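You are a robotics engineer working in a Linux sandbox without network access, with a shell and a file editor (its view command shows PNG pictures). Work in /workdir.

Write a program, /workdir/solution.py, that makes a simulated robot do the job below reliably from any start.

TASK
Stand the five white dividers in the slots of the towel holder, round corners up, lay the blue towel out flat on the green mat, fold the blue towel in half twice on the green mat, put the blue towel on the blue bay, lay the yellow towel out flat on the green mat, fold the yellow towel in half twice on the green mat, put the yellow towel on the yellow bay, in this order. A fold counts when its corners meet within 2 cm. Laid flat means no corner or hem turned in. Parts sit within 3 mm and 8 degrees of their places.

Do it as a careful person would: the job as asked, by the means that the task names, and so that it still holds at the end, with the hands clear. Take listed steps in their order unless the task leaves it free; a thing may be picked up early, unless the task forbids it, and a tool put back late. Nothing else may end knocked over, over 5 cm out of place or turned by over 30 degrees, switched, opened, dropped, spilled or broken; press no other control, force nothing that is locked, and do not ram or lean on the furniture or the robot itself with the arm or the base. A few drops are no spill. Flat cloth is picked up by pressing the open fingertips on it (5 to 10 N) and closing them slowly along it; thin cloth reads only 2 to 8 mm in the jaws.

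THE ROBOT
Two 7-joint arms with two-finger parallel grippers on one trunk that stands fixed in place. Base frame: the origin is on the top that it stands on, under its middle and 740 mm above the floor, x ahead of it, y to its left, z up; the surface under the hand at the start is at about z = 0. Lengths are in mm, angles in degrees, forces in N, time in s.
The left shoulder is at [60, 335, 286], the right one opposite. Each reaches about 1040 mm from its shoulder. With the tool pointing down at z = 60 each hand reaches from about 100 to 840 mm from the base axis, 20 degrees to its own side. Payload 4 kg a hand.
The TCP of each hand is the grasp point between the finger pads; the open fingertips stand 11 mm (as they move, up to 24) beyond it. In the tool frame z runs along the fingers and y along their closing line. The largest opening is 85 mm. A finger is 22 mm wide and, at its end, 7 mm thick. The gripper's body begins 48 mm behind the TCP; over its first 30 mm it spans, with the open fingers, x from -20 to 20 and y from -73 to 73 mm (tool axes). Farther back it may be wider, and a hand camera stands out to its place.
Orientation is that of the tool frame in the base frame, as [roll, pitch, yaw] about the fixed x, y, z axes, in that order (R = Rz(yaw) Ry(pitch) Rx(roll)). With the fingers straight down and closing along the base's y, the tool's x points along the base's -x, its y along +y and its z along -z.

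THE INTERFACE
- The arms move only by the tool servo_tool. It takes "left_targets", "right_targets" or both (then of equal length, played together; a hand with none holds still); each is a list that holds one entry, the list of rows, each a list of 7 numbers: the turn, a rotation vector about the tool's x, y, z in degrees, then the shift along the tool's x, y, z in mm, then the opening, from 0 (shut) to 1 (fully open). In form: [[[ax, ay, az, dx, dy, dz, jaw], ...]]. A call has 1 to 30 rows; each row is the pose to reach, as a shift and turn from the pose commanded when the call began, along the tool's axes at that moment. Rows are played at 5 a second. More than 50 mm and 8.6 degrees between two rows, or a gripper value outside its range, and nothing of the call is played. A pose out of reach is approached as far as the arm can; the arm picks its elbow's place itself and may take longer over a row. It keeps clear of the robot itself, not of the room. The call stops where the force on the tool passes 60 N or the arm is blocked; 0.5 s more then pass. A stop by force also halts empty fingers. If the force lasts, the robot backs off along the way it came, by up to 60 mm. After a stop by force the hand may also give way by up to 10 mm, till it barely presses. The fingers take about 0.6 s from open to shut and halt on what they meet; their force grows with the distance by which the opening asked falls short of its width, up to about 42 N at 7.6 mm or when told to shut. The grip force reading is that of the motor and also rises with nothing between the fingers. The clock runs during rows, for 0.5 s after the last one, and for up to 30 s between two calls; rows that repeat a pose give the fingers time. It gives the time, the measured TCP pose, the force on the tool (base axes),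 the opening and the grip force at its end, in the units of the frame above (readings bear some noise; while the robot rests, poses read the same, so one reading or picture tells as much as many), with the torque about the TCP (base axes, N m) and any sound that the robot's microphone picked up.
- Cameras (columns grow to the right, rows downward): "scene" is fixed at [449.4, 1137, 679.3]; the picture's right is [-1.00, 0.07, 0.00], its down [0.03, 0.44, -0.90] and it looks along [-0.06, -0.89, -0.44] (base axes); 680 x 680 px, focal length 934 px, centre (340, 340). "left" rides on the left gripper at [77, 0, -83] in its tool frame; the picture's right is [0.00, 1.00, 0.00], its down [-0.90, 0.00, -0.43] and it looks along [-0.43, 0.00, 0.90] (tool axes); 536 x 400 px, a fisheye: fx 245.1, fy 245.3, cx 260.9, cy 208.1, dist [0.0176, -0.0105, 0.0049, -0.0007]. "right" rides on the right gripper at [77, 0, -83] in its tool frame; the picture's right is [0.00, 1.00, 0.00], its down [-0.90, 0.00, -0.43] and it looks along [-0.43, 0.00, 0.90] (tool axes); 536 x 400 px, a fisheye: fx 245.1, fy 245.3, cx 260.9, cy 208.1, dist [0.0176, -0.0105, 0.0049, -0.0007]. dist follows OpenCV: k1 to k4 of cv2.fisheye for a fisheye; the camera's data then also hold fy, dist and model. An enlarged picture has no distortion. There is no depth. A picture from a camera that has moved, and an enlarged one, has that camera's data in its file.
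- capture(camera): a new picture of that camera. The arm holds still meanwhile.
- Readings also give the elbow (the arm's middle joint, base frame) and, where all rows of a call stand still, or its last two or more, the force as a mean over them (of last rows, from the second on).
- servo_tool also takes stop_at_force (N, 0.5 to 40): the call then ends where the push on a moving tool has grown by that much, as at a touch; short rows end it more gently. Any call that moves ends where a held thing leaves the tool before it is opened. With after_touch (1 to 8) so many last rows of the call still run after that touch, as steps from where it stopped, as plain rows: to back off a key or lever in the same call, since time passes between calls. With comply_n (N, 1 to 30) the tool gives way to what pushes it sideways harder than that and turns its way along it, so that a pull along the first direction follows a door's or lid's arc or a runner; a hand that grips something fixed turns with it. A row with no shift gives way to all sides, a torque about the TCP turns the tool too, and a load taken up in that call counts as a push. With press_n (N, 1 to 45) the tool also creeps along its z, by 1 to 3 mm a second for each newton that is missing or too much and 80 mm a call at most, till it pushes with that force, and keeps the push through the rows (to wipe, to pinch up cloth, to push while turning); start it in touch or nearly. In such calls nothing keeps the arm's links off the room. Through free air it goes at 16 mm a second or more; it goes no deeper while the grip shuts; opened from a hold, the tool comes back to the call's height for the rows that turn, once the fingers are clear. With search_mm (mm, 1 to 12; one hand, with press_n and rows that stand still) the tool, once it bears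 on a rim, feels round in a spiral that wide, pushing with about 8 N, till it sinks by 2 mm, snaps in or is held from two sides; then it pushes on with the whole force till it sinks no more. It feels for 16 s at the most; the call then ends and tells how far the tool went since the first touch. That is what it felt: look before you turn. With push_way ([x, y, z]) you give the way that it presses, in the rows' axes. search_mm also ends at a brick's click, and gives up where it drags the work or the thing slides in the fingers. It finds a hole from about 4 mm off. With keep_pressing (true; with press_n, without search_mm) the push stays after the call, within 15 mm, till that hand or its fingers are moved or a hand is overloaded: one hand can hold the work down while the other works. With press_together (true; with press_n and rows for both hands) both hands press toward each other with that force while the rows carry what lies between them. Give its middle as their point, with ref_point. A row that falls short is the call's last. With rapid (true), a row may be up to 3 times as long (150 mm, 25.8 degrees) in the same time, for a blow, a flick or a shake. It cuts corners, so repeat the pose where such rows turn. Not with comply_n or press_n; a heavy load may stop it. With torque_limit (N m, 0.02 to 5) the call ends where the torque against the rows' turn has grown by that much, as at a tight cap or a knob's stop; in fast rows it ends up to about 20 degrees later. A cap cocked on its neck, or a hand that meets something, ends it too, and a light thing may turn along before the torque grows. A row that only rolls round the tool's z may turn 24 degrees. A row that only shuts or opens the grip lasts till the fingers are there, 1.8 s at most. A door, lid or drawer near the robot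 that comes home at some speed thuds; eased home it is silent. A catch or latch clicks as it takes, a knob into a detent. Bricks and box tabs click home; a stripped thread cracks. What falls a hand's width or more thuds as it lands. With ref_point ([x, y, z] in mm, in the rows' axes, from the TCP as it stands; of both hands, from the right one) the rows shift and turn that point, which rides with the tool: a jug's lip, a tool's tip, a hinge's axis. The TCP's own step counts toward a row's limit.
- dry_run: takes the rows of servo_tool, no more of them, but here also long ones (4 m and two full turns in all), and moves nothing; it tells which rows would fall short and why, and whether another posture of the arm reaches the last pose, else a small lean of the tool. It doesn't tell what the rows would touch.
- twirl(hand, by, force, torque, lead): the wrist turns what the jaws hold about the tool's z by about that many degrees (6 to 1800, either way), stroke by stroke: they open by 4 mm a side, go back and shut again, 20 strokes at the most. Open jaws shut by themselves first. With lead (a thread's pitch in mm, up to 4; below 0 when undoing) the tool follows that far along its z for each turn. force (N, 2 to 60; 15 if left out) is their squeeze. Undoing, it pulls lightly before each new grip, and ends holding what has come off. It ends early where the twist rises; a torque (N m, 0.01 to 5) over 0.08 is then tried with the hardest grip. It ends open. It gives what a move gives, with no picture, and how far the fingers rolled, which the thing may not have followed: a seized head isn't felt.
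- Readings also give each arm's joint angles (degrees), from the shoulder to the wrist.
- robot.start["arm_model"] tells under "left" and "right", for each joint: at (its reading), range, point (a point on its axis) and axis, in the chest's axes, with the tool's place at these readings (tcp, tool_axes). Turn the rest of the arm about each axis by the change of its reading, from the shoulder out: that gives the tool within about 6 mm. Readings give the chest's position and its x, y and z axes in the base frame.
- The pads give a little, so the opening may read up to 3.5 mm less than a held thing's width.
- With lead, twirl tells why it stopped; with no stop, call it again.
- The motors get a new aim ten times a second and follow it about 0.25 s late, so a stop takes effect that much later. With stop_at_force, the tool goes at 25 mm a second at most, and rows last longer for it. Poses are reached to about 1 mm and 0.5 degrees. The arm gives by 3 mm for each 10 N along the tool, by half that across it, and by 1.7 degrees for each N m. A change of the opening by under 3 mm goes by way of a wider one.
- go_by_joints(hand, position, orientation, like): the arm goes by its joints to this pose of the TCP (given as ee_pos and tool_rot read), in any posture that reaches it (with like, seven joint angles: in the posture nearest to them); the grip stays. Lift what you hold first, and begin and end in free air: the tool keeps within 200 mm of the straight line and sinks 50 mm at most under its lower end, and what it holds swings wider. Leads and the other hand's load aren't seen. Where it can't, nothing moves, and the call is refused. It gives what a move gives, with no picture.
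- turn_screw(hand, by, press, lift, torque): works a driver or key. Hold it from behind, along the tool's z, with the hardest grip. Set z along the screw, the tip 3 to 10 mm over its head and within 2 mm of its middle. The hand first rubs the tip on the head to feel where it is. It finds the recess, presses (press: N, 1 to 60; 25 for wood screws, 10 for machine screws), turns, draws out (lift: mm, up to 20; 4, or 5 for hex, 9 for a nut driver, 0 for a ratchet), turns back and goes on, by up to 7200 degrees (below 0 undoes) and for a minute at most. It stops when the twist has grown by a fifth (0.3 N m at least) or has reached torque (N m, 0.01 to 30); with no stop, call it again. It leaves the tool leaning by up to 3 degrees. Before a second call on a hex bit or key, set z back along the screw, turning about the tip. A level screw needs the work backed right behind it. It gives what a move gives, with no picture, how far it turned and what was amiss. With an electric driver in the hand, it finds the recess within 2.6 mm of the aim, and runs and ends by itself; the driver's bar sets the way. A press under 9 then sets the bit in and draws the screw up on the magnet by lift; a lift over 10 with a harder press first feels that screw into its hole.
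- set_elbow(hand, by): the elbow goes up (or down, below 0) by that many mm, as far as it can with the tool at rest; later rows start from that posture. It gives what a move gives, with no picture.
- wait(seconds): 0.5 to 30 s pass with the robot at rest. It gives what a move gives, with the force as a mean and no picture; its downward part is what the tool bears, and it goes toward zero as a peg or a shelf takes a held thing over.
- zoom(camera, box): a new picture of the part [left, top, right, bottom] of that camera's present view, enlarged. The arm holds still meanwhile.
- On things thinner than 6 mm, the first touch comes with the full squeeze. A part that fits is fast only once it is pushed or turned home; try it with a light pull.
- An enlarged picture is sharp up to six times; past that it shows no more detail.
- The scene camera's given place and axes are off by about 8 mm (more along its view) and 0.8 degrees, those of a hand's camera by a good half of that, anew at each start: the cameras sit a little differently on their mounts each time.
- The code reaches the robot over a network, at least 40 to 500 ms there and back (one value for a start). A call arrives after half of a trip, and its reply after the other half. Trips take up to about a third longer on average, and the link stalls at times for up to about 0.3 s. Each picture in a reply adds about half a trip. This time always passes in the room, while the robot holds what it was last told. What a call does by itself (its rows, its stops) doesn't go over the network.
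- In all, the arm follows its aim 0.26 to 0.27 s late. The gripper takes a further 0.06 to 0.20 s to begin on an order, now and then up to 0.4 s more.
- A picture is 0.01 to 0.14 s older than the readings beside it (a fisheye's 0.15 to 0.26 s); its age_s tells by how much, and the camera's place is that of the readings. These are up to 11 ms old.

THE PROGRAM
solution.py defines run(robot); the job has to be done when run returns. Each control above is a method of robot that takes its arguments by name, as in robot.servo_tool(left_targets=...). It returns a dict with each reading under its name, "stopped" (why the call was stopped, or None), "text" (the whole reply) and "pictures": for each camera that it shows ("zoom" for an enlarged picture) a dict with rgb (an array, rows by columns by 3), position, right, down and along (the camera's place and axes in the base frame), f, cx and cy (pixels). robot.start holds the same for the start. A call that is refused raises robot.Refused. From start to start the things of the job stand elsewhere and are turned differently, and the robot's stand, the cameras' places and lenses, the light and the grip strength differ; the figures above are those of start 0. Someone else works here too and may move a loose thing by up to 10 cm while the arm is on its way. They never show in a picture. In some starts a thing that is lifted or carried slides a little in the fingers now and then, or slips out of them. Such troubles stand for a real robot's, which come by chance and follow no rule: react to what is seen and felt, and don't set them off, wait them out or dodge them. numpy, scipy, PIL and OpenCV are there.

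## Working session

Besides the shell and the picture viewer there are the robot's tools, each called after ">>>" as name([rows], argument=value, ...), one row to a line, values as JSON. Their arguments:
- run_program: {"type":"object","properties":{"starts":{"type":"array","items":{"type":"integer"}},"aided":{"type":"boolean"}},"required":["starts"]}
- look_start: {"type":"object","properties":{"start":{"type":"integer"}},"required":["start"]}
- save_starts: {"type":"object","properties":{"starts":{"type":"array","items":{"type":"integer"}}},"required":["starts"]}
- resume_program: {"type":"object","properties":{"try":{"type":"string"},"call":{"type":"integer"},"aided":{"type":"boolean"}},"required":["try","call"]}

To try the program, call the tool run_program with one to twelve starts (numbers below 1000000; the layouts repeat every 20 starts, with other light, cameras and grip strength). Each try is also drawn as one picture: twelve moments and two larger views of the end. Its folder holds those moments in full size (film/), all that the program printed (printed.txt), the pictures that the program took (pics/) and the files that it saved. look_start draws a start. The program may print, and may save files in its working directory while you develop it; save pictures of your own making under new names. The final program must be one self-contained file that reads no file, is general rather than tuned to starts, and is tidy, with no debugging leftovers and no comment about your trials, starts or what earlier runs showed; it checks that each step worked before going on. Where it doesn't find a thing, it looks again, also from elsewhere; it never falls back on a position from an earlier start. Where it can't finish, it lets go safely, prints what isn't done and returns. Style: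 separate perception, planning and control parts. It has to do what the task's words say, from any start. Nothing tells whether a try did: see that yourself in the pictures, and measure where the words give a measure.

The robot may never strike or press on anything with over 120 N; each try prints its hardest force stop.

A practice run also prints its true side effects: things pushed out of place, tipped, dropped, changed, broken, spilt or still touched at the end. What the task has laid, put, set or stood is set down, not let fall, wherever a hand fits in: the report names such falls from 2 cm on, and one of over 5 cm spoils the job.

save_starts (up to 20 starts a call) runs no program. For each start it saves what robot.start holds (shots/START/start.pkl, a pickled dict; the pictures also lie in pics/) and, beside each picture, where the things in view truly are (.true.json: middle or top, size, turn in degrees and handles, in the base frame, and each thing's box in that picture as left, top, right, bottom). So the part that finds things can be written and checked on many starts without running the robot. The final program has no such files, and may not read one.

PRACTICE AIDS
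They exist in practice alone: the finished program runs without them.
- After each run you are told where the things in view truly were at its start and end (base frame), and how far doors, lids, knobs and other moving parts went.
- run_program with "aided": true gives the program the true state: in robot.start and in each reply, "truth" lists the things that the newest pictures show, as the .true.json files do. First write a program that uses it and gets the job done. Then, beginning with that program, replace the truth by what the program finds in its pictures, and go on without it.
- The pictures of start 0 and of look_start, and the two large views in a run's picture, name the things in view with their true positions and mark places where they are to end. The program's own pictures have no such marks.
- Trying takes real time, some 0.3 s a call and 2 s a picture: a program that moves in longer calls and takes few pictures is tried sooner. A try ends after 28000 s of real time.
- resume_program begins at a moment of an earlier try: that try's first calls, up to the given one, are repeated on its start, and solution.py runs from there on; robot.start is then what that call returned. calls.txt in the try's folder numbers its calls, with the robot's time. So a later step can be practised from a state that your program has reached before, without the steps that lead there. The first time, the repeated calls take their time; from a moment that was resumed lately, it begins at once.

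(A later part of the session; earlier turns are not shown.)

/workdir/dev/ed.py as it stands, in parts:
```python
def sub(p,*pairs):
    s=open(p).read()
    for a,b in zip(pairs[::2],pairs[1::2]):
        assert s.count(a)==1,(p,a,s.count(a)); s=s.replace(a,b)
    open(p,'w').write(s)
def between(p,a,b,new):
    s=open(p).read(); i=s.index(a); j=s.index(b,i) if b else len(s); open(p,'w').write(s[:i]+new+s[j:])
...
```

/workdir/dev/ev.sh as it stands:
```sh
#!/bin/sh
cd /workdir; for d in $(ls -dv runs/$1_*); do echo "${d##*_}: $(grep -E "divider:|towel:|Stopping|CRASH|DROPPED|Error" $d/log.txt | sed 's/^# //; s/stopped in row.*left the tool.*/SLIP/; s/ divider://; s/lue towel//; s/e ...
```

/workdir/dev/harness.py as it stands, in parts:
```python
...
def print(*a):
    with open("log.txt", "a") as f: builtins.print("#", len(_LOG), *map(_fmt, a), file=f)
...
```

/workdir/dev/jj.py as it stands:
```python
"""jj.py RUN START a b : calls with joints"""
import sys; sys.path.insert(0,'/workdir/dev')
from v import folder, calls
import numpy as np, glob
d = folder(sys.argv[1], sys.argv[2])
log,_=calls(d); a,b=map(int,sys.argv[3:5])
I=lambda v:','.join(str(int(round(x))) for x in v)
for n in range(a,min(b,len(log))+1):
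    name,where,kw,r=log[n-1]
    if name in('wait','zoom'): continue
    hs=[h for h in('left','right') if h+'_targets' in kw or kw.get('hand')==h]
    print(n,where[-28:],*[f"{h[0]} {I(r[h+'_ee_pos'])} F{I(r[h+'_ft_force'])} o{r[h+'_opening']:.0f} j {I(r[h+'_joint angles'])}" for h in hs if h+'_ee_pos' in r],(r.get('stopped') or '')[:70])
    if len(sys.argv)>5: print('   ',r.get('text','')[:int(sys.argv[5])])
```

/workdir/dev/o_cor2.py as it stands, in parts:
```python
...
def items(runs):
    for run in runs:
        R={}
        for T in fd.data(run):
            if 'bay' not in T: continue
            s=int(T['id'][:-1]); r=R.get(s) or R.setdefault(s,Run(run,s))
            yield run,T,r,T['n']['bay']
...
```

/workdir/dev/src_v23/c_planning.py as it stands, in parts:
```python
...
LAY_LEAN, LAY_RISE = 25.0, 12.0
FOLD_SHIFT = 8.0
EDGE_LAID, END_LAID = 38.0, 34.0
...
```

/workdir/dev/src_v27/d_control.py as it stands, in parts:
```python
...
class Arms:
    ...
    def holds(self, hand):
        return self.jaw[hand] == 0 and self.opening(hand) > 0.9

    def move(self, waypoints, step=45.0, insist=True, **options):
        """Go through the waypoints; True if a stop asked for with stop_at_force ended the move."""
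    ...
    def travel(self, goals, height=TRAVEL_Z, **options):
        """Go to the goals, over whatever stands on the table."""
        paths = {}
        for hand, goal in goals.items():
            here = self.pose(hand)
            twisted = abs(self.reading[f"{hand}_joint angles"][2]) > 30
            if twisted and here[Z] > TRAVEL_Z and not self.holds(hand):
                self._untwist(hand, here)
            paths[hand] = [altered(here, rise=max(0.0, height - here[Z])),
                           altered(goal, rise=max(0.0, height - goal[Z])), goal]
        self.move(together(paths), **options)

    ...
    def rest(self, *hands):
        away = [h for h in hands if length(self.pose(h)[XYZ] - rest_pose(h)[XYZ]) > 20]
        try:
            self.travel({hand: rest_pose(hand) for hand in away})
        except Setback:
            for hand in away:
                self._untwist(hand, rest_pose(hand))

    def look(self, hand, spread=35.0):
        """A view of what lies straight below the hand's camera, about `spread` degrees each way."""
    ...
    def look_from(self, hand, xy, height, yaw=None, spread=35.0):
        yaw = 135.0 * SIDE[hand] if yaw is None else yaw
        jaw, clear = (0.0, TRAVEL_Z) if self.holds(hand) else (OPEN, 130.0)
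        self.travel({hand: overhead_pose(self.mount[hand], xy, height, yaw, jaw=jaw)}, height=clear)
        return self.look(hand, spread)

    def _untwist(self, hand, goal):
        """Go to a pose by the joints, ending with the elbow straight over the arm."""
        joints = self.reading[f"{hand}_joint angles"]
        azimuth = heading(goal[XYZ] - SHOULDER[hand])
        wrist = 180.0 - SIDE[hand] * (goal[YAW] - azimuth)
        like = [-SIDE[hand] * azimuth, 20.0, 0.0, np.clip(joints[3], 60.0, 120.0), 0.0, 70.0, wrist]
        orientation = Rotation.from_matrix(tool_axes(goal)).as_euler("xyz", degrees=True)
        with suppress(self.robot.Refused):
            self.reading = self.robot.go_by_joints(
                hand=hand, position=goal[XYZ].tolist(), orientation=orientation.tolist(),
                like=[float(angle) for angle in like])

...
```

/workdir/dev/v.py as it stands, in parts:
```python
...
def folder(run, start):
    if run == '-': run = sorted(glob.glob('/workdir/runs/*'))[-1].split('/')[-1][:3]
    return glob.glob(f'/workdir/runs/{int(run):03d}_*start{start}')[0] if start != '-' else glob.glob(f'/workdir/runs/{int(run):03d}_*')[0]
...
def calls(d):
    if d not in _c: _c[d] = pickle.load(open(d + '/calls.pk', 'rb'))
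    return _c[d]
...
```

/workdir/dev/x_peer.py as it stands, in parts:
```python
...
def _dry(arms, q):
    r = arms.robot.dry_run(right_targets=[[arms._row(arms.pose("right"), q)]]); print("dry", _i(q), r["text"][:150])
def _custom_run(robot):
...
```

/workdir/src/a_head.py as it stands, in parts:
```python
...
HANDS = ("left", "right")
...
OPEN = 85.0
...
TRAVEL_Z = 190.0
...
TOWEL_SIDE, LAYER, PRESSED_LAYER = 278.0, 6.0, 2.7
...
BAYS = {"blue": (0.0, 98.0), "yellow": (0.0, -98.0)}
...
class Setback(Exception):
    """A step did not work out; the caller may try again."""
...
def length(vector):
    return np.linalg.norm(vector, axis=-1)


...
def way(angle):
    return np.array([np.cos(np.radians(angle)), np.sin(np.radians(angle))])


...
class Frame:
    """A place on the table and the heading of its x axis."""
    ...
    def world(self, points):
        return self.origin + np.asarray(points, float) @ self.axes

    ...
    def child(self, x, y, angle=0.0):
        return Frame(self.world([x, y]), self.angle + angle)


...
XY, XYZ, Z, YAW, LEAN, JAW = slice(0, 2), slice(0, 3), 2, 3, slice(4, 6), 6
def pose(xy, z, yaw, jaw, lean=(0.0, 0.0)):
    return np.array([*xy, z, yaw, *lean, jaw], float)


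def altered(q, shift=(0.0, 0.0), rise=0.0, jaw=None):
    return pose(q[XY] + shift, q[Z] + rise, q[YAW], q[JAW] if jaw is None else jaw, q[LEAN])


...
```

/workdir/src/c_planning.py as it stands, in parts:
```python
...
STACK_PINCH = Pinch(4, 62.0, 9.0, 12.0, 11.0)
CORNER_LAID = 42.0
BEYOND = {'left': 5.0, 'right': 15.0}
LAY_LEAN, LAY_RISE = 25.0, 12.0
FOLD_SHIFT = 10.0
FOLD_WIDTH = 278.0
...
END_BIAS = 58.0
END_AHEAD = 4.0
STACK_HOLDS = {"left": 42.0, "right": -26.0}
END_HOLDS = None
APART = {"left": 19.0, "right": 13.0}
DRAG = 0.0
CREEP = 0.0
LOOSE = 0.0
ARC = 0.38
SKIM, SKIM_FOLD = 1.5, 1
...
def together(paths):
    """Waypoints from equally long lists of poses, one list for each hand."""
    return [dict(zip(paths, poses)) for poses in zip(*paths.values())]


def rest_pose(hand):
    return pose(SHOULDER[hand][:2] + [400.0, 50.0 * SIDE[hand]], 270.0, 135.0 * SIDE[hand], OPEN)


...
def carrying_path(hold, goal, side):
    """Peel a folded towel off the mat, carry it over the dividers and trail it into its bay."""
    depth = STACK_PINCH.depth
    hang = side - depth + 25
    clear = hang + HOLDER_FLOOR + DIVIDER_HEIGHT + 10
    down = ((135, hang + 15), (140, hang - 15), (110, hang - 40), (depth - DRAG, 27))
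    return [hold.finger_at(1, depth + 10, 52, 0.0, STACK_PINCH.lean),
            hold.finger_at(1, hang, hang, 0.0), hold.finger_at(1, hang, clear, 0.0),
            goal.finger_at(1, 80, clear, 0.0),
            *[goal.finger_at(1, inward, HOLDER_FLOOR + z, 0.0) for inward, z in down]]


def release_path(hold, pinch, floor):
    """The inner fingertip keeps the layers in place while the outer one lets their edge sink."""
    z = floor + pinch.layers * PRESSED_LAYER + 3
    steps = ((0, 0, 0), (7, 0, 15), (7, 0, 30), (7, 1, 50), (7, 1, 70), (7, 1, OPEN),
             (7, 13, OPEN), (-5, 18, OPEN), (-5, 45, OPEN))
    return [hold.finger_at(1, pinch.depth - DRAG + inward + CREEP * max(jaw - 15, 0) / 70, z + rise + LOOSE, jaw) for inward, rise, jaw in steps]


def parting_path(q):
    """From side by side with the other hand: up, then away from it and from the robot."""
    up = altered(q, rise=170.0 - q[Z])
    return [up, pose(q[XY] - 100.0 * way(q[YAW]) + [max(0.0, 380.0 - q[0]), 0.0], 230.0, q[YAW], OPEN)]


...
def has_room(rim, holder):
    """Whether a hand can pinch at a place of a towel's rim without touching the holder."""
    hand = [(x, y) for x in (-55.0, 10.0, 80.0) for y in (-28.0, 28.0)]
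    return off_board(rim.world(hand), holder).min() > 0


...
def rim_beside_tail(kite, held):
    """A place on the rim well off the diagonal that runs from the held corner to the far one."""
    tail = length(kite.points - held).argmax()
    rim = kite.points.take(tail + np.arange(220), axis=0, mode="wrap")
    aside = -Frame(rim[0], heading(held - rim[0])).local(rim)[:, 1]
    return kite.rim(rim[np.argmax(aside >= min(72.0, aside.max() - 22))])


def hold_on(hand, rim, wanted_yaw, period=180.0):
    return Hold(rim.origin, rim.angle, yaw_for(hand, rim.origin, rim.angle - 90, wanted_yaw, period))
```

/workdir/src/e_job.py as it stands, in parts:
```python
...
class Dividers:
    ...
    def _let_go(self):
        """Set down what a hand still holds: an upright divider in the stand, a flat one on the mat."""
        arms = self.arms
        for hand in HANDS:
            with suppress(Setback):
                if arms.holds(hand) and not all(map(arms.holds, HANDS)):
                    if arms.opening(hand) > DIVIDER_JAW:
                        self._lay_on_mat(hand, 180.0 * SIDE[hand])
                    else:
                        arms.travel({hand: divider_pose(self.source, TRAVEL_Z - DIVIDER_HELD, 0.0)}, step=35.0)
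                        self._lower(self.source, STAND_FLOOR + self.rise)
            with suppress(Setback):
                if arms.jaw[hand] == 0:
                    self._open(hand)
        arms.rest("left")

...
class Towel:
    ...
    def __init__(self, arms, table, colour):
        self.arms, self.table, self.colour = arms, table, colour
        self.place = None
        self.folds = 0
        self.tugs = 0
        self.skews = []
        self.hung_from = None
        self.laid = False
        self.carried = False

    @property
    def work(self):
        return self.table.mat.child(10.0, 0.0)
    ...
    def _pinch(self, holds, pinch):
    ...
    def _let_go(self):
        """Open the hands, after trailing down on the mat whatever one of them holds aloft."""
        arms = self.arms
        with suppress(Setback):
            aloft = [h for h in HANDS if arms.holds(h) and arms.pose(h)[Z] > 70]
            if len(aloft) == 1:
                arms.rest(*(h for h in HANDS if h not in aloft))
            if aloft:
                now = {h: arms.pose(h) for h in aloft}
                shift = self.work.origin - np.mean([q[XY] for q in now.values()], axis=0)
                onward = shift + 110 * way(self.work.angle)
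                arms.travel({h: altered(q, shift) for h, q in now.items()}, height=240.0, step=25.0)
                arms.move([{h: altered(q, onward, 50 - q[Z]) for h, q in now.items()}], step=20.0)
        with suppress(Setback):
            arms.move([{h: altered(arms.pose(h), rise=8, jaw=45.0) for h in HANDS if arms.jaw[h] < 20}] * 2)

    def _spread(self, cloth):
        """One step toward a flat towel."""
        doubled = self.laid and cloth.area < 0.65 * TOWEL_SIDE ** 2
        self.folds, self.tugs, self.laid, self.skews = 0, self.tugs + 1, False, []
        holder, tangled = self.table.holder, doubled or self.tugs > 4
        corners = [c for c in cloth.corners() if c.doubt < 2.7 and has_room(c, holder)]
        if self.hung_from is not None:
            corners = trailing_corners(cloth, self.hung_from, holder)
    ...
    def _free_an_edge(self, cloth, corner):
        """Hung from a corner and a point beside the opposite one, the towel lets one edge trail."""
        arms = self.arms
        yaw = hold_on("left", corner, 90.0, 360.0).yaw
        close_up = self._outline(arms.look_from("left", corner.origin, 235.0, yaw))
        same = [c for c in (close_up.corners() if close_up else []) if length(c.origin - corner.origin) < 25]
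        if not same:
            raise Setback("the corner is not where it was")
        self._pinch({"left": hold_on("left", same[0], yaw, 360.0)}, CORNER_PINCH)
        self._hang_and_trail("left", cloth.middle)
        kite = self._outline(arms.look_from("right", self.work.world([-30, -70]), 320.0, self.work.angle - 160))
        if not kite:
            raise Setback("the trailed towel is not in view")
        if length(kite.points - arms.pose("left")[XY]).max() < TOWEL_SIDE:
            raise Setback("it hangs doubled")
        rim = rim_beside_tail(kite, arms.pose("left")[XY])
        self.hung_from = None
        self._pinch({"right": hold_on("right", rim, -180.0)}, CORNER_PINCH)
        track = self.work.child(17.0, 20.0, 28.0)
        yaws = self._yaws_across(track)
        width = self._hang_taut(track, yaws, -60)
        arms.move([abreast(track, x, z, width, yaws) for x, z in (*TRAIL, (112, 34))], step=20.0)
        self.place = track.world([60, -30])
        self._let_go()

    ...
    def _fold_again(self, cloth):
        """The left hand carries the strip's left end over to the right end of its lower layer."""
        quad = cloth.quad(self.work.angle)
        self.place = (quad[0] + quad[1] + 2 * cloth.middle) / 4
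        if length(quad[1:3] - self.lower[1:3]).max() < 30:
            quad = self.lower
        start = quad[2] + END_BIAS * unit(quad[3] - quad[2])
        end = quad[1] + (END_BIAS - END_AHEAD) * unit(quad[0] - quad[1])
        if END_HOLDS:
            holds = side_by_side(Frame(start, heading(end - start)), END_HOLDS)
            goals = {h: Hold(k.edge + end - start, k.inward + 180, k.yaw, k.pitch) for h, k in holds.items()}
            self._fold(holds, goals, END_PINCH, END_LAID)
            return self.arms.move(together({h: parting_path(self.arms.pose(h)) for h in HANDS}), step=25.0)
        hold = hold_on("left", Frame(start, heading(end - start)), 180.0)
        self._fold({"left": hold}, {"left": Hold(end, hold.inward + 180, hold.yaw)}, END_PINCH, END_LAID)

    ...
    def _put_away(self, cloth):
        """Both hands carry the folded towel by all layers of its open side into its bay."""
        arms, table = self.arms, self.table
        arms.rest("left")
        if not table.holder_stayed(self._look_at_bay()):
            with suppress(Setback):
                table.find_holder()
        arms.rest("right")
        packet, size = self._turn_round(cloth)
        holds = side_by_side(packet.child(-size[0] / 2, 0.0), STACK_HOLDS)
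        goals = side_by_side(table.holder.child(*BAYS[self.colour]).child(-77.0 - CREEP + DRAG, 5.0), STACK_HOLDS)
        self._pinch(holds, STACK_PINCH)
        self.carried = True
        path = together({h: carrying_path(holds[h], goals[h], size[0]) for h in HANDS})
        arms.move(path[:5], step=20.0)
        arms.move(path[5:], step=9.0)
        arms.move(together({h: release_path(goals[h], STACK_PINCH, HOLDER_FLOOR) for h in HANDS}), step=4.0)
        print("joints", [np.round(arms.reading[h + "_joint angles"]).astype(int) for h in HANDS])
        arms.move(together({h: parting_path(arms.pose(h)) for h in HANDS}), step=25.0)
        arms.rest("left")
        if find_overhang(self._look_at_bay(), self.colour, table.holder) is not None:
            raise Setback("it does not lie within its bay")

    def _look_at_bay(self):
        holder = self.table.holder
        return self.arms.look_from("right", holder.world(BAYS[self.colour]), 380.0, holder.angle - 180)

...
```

```bash
cd /workdir && grep -E "^ *(716|717)\b" runs/065_start3/calls.txt | cut -c1-400; python3 - <<'E'
import sys; sys.path.insert(0,'dev')
from v import *
log,_=calls(folder('065','3'))
for n in (716,717):
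    name,where,kw,r=log[n-1]
    print({k:v for k,v in r.items() if k not in('truth','pictures')}); print(len(kw['left_targets'][0]), np.round(kw['left_targets'][0][-1]))
E
python3 dev/jj.py 065 3 722 760 | grep -E "trail|untw"
```

```text
716 1872.1 s servo_tool
717 1873.0 s servo_tool
{'stopped': None, 'clock': 1872.1, 'left_ee_pos': [289.9, -5.2, 454.1], 'left_tool_rot': [179.3, 0.2, -68.7], 'left_ft_force': [0.3, 0.3, -0.5], 'left_moment': [0.0, -0.02, -0.02], 'left_opening': 8.3, 'left_grip_force': 19.7, 'left_joint angles': [42.9, 15.0, -17.8, 62.7, 4.0, 103.3, 9.5], 'left_elbow': [139.5, 260.8, 691.6], 'left hand out of reach, approached as far as the arm can': 'row 23 (row 23: the arm would meet the other arm; short by 6.0 mm and 0.0 degrees)', 'right_ee_pos': [462.5, -384.1, 271.0], 'right_tool_rot': [-179.9, 0.0, 45.1], 'right_ft_force': [-0.3, 0.8, 0.6], 'right_moment': [-0.02, 0.03, 0.04], 'right_opening': 84.9, 'right_grip_force': 0.1, 'right_joint angles': [-140.2, -37.6, -94.5, 93.7, -37.7, 84.5, 93.9], 'right_elbow': [252.8, -153.0, 612.6], "left joints allow a turn about the tool's z of": [50.0, -190.0], 'chest position': [0.1, 0.1, 285.8], 'chest axes': [[1.0, 0.0, 0.0], [0.0, 1.0, 0.0], [0.0, 0.0, 1.0]]}
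29 [  -0.   -0.   -2.  -70.  286. -423.    0.]
{'stopped': None, 'clock': 1873.0, 'left_ee_pos': [290.3, -5.3, 454.0], 'left_tool_rot': [179.3, 0.2, -68.7], 'left_ft_force': [-0.2, -0.3, 0.0], 'left_moment': [-0.02, -0.01, 0.02], 'left_opening': 8.3, 'left_grip_force': 19.9, 'left_joint angles': [42.9, 15.0, -17.8, 62.7, 4.0, 103.2, 9.5], 'left_elbow': [139.5, 260.8, 691.6], 'left hand out of reach, approached as far as the arm can': 'row 1 (row 1: the arm would meet the other arm; short by 8.0 mm and 0.0 degrees)', 'right_ee_pos': [462.6, -384.0, 271.0], 'right_tool_rot': [-179.9, -0.1, 45.1], 'right_ft_force': [-0.8, -0.3, 0.2], 'right_moment': [-0.01, -0.01, 0.02], 'right_opening': 84.9, 'right_grip_force': 0.0, 'right_joint angles': [-140.2, -37.6, -94.5, 93.7, -37.7, 84.5, 93.9], 'right_elbow': [252.8, -153.0, 612.6], "left joints allow a turn about the tool's z of": [50.0, -190.0], 'chest position': [0.1, 0.1, 285.8], 'chest axes': [[1.0, 0.0, 0.0], [0.0, 1.0, 0.0], [0.0, 0.0, 1.0]]}
9 [ 1.  0. -1. -9. 64.  2.  0.]
734 free_an_edge/_hang_and_trail l 280,-8,453 F0,0,1 o6 j 38,15,-27,63,7,103,44 
735 free_an_edge/_hang_and_trail l 280,-8,453 F0,0,0 o6 j 38,16,-27,63,7,103,45 
736 free_an_edge/_hang_and_trail l 280,-8,453 F0,0,-1 o6 j 38,16,-27,63,7,103,45 
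749 free_an_edge/_hang_and_trail l 254,-2,452 F0,0,0 o6 j 44,12,-21,68,4,102,-12 
750 free_an_edge/_hang_and_trail l 254,-2,452 F0,0,0 o6 j 44,12,-21,67,4,102,-12 
751 free_an_edge/_hang_and_trail l 254,-2,452 F-1,0,0 o6 j 44,12,-21,67,4,102,-12 
```

```bash
cd /workdir && cat dev/harness.py; python3 dev/v.py pics 065:8:788 500 1 nomark; ls runs/065_start8/film
```

```text
# ======================= development harness (not part of the final program) ====================
import builtins, pickle, sys, time, traceback
np.set_printoptions(precision=1, suppress=True, linewidth=250, legacy="1.25")
_LOG = []
def _fmt(a):
    if isinstance(a, (float, np.floating)): return "%.1f" % a
    if isinstance(a, (list, tuple, np.ndarray)): return "[" + " ".join(_fmt(v) for v in a) + "]"
    if hasattr(a, "__dataclass_fields__"): return _fmt([getattr(a, k) for k in a.__dataclass_fields__])
    return str(a)
def print(*a):
    with open("log.txt", "a") as f: builtins.print("#", len(_LOG), *map(_fmt, a), file=f)
class _Robot:
    def __init__(self, robot):
        self._r = robot; self.start = robot.start; self.Refused = robot.Refused; self.hook = self.fake = None
    def __getattr__(self, name):
        def call(**kw):
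            st = [f.name for f in traceback.extract_stack()[:-1] if f.filename == traceback.extract_stack()[-1].filename]
            where = "/".join(n for n in st if n not in ("run", "move", "go", "_run", "<lambda>"))
            if self.hook: kw = self.hook(self._r, name, kw, where) or kw
            r = getattr(self._r, name)(**kw)
            if self.fake: r, self.fake = {**r, "stopped": self.fake}, None
            keep = {k: v for k, v in r.items() if k not in ("pictures", "text")}
            keep["pictures"] = {c: {k: v for k, v in p.items() if k != "rgb"} for c, p in r.get("pictures", {}).items()}
            extra = [l for l in r["text"].split("\n") if not l.startswith(("left_", "right_", "chest", "clock", "left joints", "right joints", "hardest", "stops so")) and "as much as was asked" not in l and "times;" not in l and l != "taken"]
            _LOG.append((name, where, kw, keep))
            if extra: print("NOTE", where, extra)
            return r
        return call
_real_run = run
def run(robot):
    t0 = time.time()
    key = min(_STARTS, key=lambda k: np.linalg.norm(np.subtract(_STARTS[k], robot.start["left_ee_pos"] + robot.start["right_ee_pos"])))
    var = {**_VARIANTS.get("all", {}), **_VARIANTS.get(key, {})}
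    print("variant", key, var); globals().update({k: Pinch(*v) if k.endswith('PINCH') else v for k, v in var.items()})
    wrapped = _Robot(robot)
    if var.get("DROPS"): _dropper(wrapped, var["DROPS"])
    try:
        globals().get("_custom_run", _real_run)(wrapped)
    except Exception:
        print("CRASH", traceback.format_exc())
    finally:
        print("real", time.time() - t0)
        pickle.dump((_LOG, {k: v for k, v in robot.start.items()}), open("calls.pk", "wb"))
1 tiles
00_0s.png
01_53s.png
02_126s.png
03_199s.png
04_395s.png
05_604s.png
06_832s.png
07_1035s.png
08_1417s.png
09_1749s.png
10_2269s.png
11_2412s.png
```

View /workdir/pics/sheet.jpg

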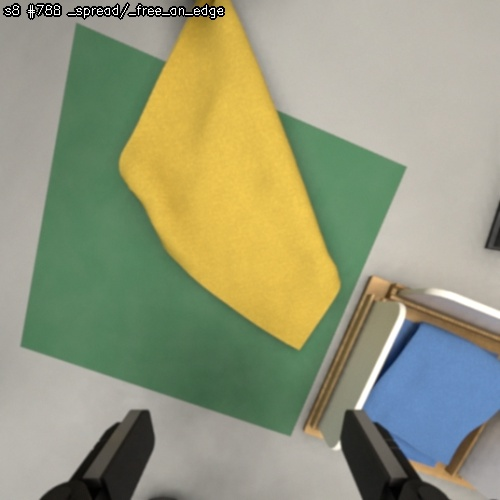

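```bash
cd /workdir && python3 - <<'E'
import sys,glob; sys.path.insert(0,'dev')
from v import *
for d in sorted(glob.glob('runs/065_*')+glob.glob('runs/068_*')):
    log,_=calls(d); out=[]; state={'left':0,'right':0}
    for n,(name,where,kw,r) in enumerate(log,1):
        for h in state:
            j=r.get(h+'_joint angles')
            if j is None: continue
            bad=abs(j[2])>60 or abs(j[0])>110
            if bad and not state[h]: out.append(f"{n}{h[0]} {where[-24:]} {np.round(j[:3]).astype(int)}")
            state[h]=bad
    print(d[5:],len(out),out[:3])
E
```

```text
065_start0 6 ['390r ver/_lay_flat/_hang_taut [101  19  73]', '402r ver/_lay_flat/_hang_taut [99 17 67]', '463r ver/_lay_flat/_hang_taut [95 13 60]']
065_start1 6 ['166l l/_take_next/_take_lying [-38  39 -61]', '419l _survey/look_from/travel [94 18 62]', '697r ver/_lay_flat/_hang_taut [96 12 62]']
065_start10 4 ['377r ead/_lay_flat/_hang_taut [95 15 62]', '767r ut_away/look_from/travel [ 49 -15 107]', '908r ver/_lay_flat/_hang_taut [102  20  74]']
065_start11 3 ['358l _survey/look_from/travel [109   5  61]', '431l _survey/look_from/travel [98 10 60]', '794r ut_away/look_from/travel [ 42 -22  93]']
065_start2 4 ['1r __init__/travel/_untwist [-22  33 -61]', '647r ut_away/look_from/travel [ 47 -13 110]', '720r ver/_lay_flat/_hang_taut [94 15 60]']
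065_start3 5 ['375l _survey/look_from/travel [97 18 66]', '497r ver/_lay_flat/_hang_taut [97 15 63]', '524r ver/_lay_flat/_hang_taut [103  20  76]']
065_start4 5 ['641r _slot/_look_along/travel [-29  33 -63]', '764r _slot/_look_along/travel [-28  33 -62]', '1200r ver/_lay_flat/_hang_taut [98 17 66]']
065_start5 6 ['1457r ead/_lay_flat/_hang_taut [98 16 65]', '1469r ver/_lay_flat/_hang_taut [97 16 64]', '1519r ut_away/look_from/travel [ 37 -22  89]']
065_start6 7 ['381r ead/_lay_flat/_hang_taut [98 16 64]', '422l _survey/look_from/travel [98 18 68]', '774r ead/_lay_flat/_hang_taut [98 16 65]']
065_start7 5 ['1r __init__/travel/_untwist [-26  33 -63]', '540r ver/_lay_flat/_hang_taut [99 16 66]', '701r ut_away/look_from/travel [ 42  -4 108]']
065_start8 4 ['517r ver/_lay_flat/_hang_taut [95 16 62]', '628r ver/_lay_flat/_hang_taut [96 16 63]', '728r hake_out/_hang_and_trail [  2   6 -61]']
065_start9 5 ['1r __init__/travel/_untwist [-42  42 -85]', '248r ver/_lay_flat/_hang_taut [98 17 67]', '567r ver/_lay_flat/_hang_taut [95 14 60]']
068_start0 2 ['159r nish/_survey/rest/travel [119 -42  89]', '207r ver/_lay_flat/_hang_taut [105  22  81]']
068_start1 3 ['109r ead/_lay_flat/_hang_taut [101  19  73]', '121r ver/_lay_flat/_hang_taut [98 16 65]', '187r nish/_survey/rest/travel [120 -39  94]']
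068_start10 1 ['154r nish/_survey/rest/travel [120 -32 102]']
068_start11 2 ['164r nish/_survey/rest/travel [120 -46  85]', '211r ver/_lay_flat/_hang_taut [95 15 61]']
068_start2 4 ['1r __init__/travel/_untwist [-22  33 -61]', '165r nish/_survey/rest/travel [119 -36  97]', '201r ead/_lay_flat/_hang_taut [95 15 62]']
068_start3 1 ['168r nish/_survey/rest/travel [119 -41  91]']
068_start4 3 ['96r ver/_lay_flat/_hang_taut [101  19  72]', '109r ver/_lay_flat/_hang_taut [96 16 64]', '187r nish/_survey/rest/travel [119 -43  89]']
068_start5 2 ['166r nish/_survey/rest/travel [119 -43  88]', '213r ver/_lay_flat/_hang_taut [100  17  69]']
068_start6 2 ['108r ver/_lay_flat/_hang_taut [96 16 63]', '176r nish/_survey/rest/travel [120 -47  84]']
068_start7 3 ['1r __init__/travel/_untwist [-26  33 -63]', '166r nish/_survey/rest/travel [119 -40  93]', '214r ver/_lay_flat/_hang_taut [100  17  68]']
068_start8 1 ['152r nish/_survey/rest/travel [119 -40  92]']
068_start9 4 ['1r __init__/travel/_untwist [-42  42 -85]', '96r ver/_lay_flat/_hang_taut [96 15 63]', '108r ver/_lay_flat/_hang_taut [100  17  69]']
```

```bash
cd /workdir && cat > dev/el.py <<'E'
"""el.py RUN: extreme elbows and forces"""
import sys,glob; sys.path.insert(0,'/workdir/dev')
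from v import *
for d in sorted(glob.glob(f'/workdir/runs/{sys.argv[1]}_*')):
    log,_=calls(d)
    E=[(r['right_elbow'][1],n,w[-30:],np.round(r['right_elbow']).astype(int)) for n,(name,w,kw,r) in enumerate(log,1) if 'right_elbow' in r and n>3]
    L=[(r['left_elbow'][1],n,w[-30:]) for n,(name,w,kw,r) in enumerate(log,1) if 'left_elbow' in r and n>3]
    print(d.split('_')[-1],*min(E)[1:],'|',*max(L))
E
python3 dev/el.py 065; grep -l "178" runs/0[78]*/printed.txt runs/0[78]*/log.txt | head; grep -h -i "elbow\|wall" runs/0[789]*/log.txt | head -5 | cut -c1-300
```

```text
start0 71 run/fill/_insert/_open/squeeze [ 197 -433  670] | 415.4 25 ustom_run/__init__/rest/travel
start1 608 /_look_at_bay/look_from/travel [  14 -489  675] | 495.8 166 un/fill/_take_next/_take_lying
start10 973 way/_put_away/look_from/travel [ -49 -450  675] | 426.9 677 d/_free_an_edge/look_from/look
start11 810 run/finish/_survey/rest/travel [ 167 -450  677] | 413.0 662 _free_an_edge/look_from/travel
start2 94 run/fill/_insert/_open/squeeze [ 221 -498  641] | 412.5 571 d/_free_an_edge/look_from/look
start3 689 way/_put_away/look_from/travel [ -17 -446  682] | 400.4 40 _custom_run/__init__/look
start4 1293 ad/_free_an_edge/_pinch/_pinch [ 172 -477  663] | 457.3 323 un/fill/_take_next/_take_lying
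start5 1283 /_look_at_bay/look_from/travel [ -50 -440  678] | 406.8 1334 pread/_free_an_edge/_hang_taut
start6 94 custom_run/fill/_insert/_lower [ 222 -490  638] | 461.8 302 un/fill/_take_next/_take_lying
start7 102 n/fill/_insert/_lower/_feel_in [ 226 -470  646] | 428.3 601 _free_an_edge/look_from/travel
start8 734 /finish/_survey/look_from/look [ 172 -457  671] | 428.3 74 tand/_sight/_look_along/travel
start9 68 custom_run/fill/_insert/_lower [ 199 -434  670] | 398.8 26 ustom_run/__init__/rest/travel
runs/084_start13/log.txt
```

```bash
cd /workdir && grep -v -E "seat|NOTE" runs/065_start4/log.txt | head -60 | cut -c1-150 | sed 's/stopped in row//; s/what was held//' | awk '$2<845'
```

```text
# 0 variant 4 {'SEED': 1, 'LIMIT': 4600, 'DOE': {'depth': [58, 65, 72, 78], 'press': [5, 9], 'lean': [12, 22], 'STACK_BIAS': [-35, -18, -3], 'END_LAID
# 118 feel 14.2 True -2.0
# 137 DROPPED _custom_run/fill/_insert/travel 0.5
# 138 divider:  has left the tool
# 154 lying [438.0 -225.2] 25.0 28.3 [-13.6 0.0]
# 164 divider: there is no room for the fingers beside it
# 179 lying [541.7 -197.3] 14.6 14.7 [-7.0 -3.8]
# 209 lying [541.4 -197.5] 14.7 14.5 [-7.2 -3.3]
# 214 across -2.6 74.7
# 227 lying [364.2 60.2] 4.5 -179.8 [-0.4 1.3]
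# 231 across -2.7 74.7
# 233 divider:  9 (left hand): the held thing left the tool; the commanded pose is now the measured one
# 247 lying [365.1 62.8] 4.3 179.3 [-0.2 2.5]
# 290 lying [440.1 -224.0] 24.4 27.8 [-13.8 -0.4]
# 298 across -7.3 75.1
# 311 lying [332.4 59.6] 11.4 -179.0 [5.2 0.7]
# 316 across -2.4 75.8
# 321 handover 11.9 [-1.4 1.8 2.3]
# 336 feel 27.0 False 6.0
# 346 feel 24.4 False 6.3
# 355 feel 24.5 False 5.7
# 365 feel 24.8 False 5.8
# 365 divider: it does not go into its slot
# 374 feel 15.3 True -4.9
# 388 lying [547.5 -340.5] 27.7 -175.9 [-0.8 1.6]
# 433 lying [547.2 -340.5] 27.7 -176.0 [-0.6 1.0]
# 438 across -2.7 74.7
# 441 divider:  18 (right hand): the held thing left the tool; the commanded pose is now the measured one
# 458 lying [580.8 -348.0] 22.4 -171.5 [-0.7 2.3]
# 500 lying [580.4 -347.9] 22.4 -171.5 [-0.3 1.2]
# 505 across -5.2 74.8
# 508 divider:  24 (right hand): the held thing left the tool; the commanded pose is now the measured one
# 565 lying [363.1 62.7] 4.5 -177.5 [1.5 -0.8]
# 581 across -0.2 66.7
# 581 divider: the fingers missed its edges
# 632 lying [362.6 60.4] 4.7 -179.0 [1.6 -1.3]
# 639 across -0.7 67.7
# 639 divider: the fingers missed its edges
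# 640 divider:  3 (right hand): the held thing left the tool; the commanded pose is now the measured one
# 692 lying [362.6 58.2] 4.4 -180.0 [0.5 -2.1]
# 705 across -0.4 67.6
# 705 divider: the fingers missed its edges
# 706 divider:  3 (right hand): the held thing left the tool; the commanded pose is now the measured one
# 757 lying [397.0 -22.9] 3.9 179.4 [0.7 3.7]
# 762 across -0.4 67.7
# 762 divider: the fingers missed its edges
# 763 divider:  3 (right hand): the held thing left the tool; the commanded pose is now the measured one
# 815 lying [361.9 56.6] 3.5 -180.0 [-0.3 -1.0]
# 839 divider: there is no room for the fingers beside it
# 839 Stopping a divider could not be stood in its slot
# 840 DOE {'depth': 58, 'press': 5, 'lean': 22, 'STACK_BIAS': -35, 'END_LAID': 23, 'edepth': 38}
```

```bash
cd /workdir && cp -r src dev/src_v28 && python3 - <<'E'
import sys; sys.path.insert(0,'dev')
from ed import *
sub(C,"END_HOLDS = None\n","", "DRAG = 0.0\nCREEP = 0.0\nLOOSE = 0.0\n","",
 "FOLD_SHIFT = 10.0","FOLD_SHIFT = 8.0","END_AHEAD = 4.0","END_AHEAD = 7.0","'right': 15.0","'right': 16.0",
 "(depth - DRAG, 27)","(depth, 27)",
 "pinch.depth - DRAG + inward + CREEP * max(jaw - 15, 0) / 70, z + rise + LOOSE, jaw)","pinch.depth + inward, z + rise, jaw)",
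 "    up = altered(q, rise=170.0 - q[Z])\n    return [up, pose(q[XY] - 100.0 * way(q[YAW]) + [max(0.0, 380.0 - q[0]), 0.0], 230.0, q[YAW], OPEN)]",
 "    up = altered(q, rise=max(0.0, 170.0 - q[Z]))\n    aside = q[XY] - 100.0 * way(q[YAW]) + [max(0.0, 380.0 - q[0]), 0.0]\n    return [up, pose(aside, up[Z] + 60.0, q[YAW], OPEN)]")
between(J,"        if END_HOLDS:","        hold = hold_on(\"left\", Frame(start","")
sub(J,"-77.0 - CREEP + DRAG","-77.0",
 '''        print("joints", [np.round(arms.reading[h + "_joint angles"]).astype(int) for h in HANDS])
        arms.move(together({h: parting_path(arms.pose(h)) for h in HANDS}), step=25.0)
''','''        self._part(HANDS)
''',
 '''            if len(aloft) == 1:
                arms.rest(*(h for h in HANDS if h not in aloft))
''','''            if len(aloft) == 1:
                empty = [h for h in HANDS if h not in aloft]
                self._part(empty)
                arms.rest(*empty)
''',
 '''if arms.jaw[h] < 20}] * 2)
''','''if arms.jaw[h] < 20}] * 2)
        with suppress(Setback):
            self._part(HANDS)

    def _part(self, hands):
        if self.side_by_side:
            self.arms.move(together({h: parting_path(self.arms.pose(h)) for h in hands}), step=25.0)
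            self.side_by_side = False
''',
 "        self.carried = False\n\n    @property","        self.carried = False\n        self.side_by_side = False\n\n    @property",
 "        self._pinch(holds, STACK_PINCH)\n","        self.side_by_side = True\n        self._pinch(holds, STACK_PINCH)\n",
 '''        return self.arms.look_from("right", holder.world(BAYS[self.colour]), 380.0, holder.angle - 180)''',
 '''        back = holder.child(*BAYS[self.colour]).world([80.0, 0.0])
        return self.arms.look_from("right", back, 380.0, holder.angle - 180)''',
 '''        if length(kite.points - arms.pose("left")[XY]).max() < TOWEL_SIDE:
            raise Setback("it hangs doubled")
        rim = rim_beside_tail(kite, arms.pose("left")[XY])
''','''        held = arms.pose("left")[XY]
        rim = rim_beside_tail(kite, held)
        if length(kite.points - held).max() < TOWEL_SIDE or length(rim.origin - held) < 200:
            raise Setback("it hangs doubled")
        if not has_room(rim, self.table.holder):
            raise Setback("it trails too near the holder")
''')
sub(D,'''            twisted = abs(self.reading[f"{hand}_joint angles"][2]) > 30
            if twisted and here[Z] > TRAVEL_Z and not self.holds(hand):
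''','''            if self._twisted(hand) and here[Z] > TRAVEL_Z and not self.holds(hand):
''',
'''        try:
            self.travel({hand: rest_pose(hand) for hand in away})
        except Setback:
            for hand in away:
                self._untwist(hand, rest_pose(hand))
''','''        with suppress(Setback):
            self.travel({hand: rest_pose(hand) for hand in away})
            away = []
        for hand in hands:
            if hand in away or self._twisted(hand):
                self._untwist(hand, rest_pose(hand))
''',
'''    def _untwist(self''','''    def _twisted(self, hand):
        return abs(self.reading[f"{hand}_joint angles"][2]) > 30

    def _untwist(self''')
E
grep -n "hold = hold_on(\"left\", Frame(start" -B4 -A3 src/e_job.py; python3 dev/build.py '{"all":{}}'; python3 - <<'E'
import sys,glob; sys.path.insert(0,'/workdir/dev')
from v import *
# how far is the second pinch from the held corner, and from the board, in earlier runs
out=[]
for d in sorted(glob.glob('/workdir/runs/065_*')+glob.glob('/workdir/runs/068_*')):
    log,_=calls(d)
    for n,(name,w,kw,r) in enumerate(log,1):
        if 'press_n' in kw and '_free_an_edge' in w and 'right_targets' in kw:
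            out.append((int(np.linalg.norm(np.subtract(r['left_ee_pos'],r['right_ee_pos'])[:2])),int(r['right_ee_pos'][1])))
print(sorted(o[0] for o in out)); print(sorted(o[1] for o in out)[:20])
E
```

```text
568-        if length(quad[1:3] - self.lower[1:3]).max() < 30:
569-            quad = self.lower
570-        start = quad[2] + END_BIAS * unit(quad[3] - quad[2])
571-        end = quad[1] + (END_BIAS - END_AHEAD) * unit(quad[0] - quad[1])
572:        hold = hold_on("left", Frame(start, heading(end - start)), 180.0)
573-        self._fold({"left": hold}, {"left": Hold(end, hold.inward + 180, hold.yaw)}, END_PINCH, END_LAID)
574-
575-    def _turn_round(self, cloth):
[133, 134, 150, 164, 182, 188, 188, 191, 194, 194, 200, 201, 206, 208, 209, 214, 214, 215, 218, 220, 221, 222, 223, 223, 224, 225, 225, 225, 225, 225, 228, 228, 228, 229, 230, 230, 230, 231, 231, 231, 231, 232, 232, 232, 233, 233, 234, 234, 234, 234, 235, 236, 237, 238, 238, 239, 239, 240, 241, 241, 241, 244, 244, 245, 246, 246, 247, 247, 248, 251, 252, 252, 253, 253, 254, 254, 254, 255, 258, 260, 260, 262, 264, 264, 265, 266, 274, 287, 305, 305, 312]
[-52, -50, -31, -29, -28, -26, -26, -21, -20, -19, -18, -16, -13, -9, -8, -5, 0, 0, 0, 0]
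```

```bash
cd /workdir && sed -i 's/length(rim.origin - held) < 200/length(rim.origin - held) < 180/' src/e_job.py && python3 dev/build.py '{"all":{"ROUNDS":18}}'
```

```text
(no output)
```

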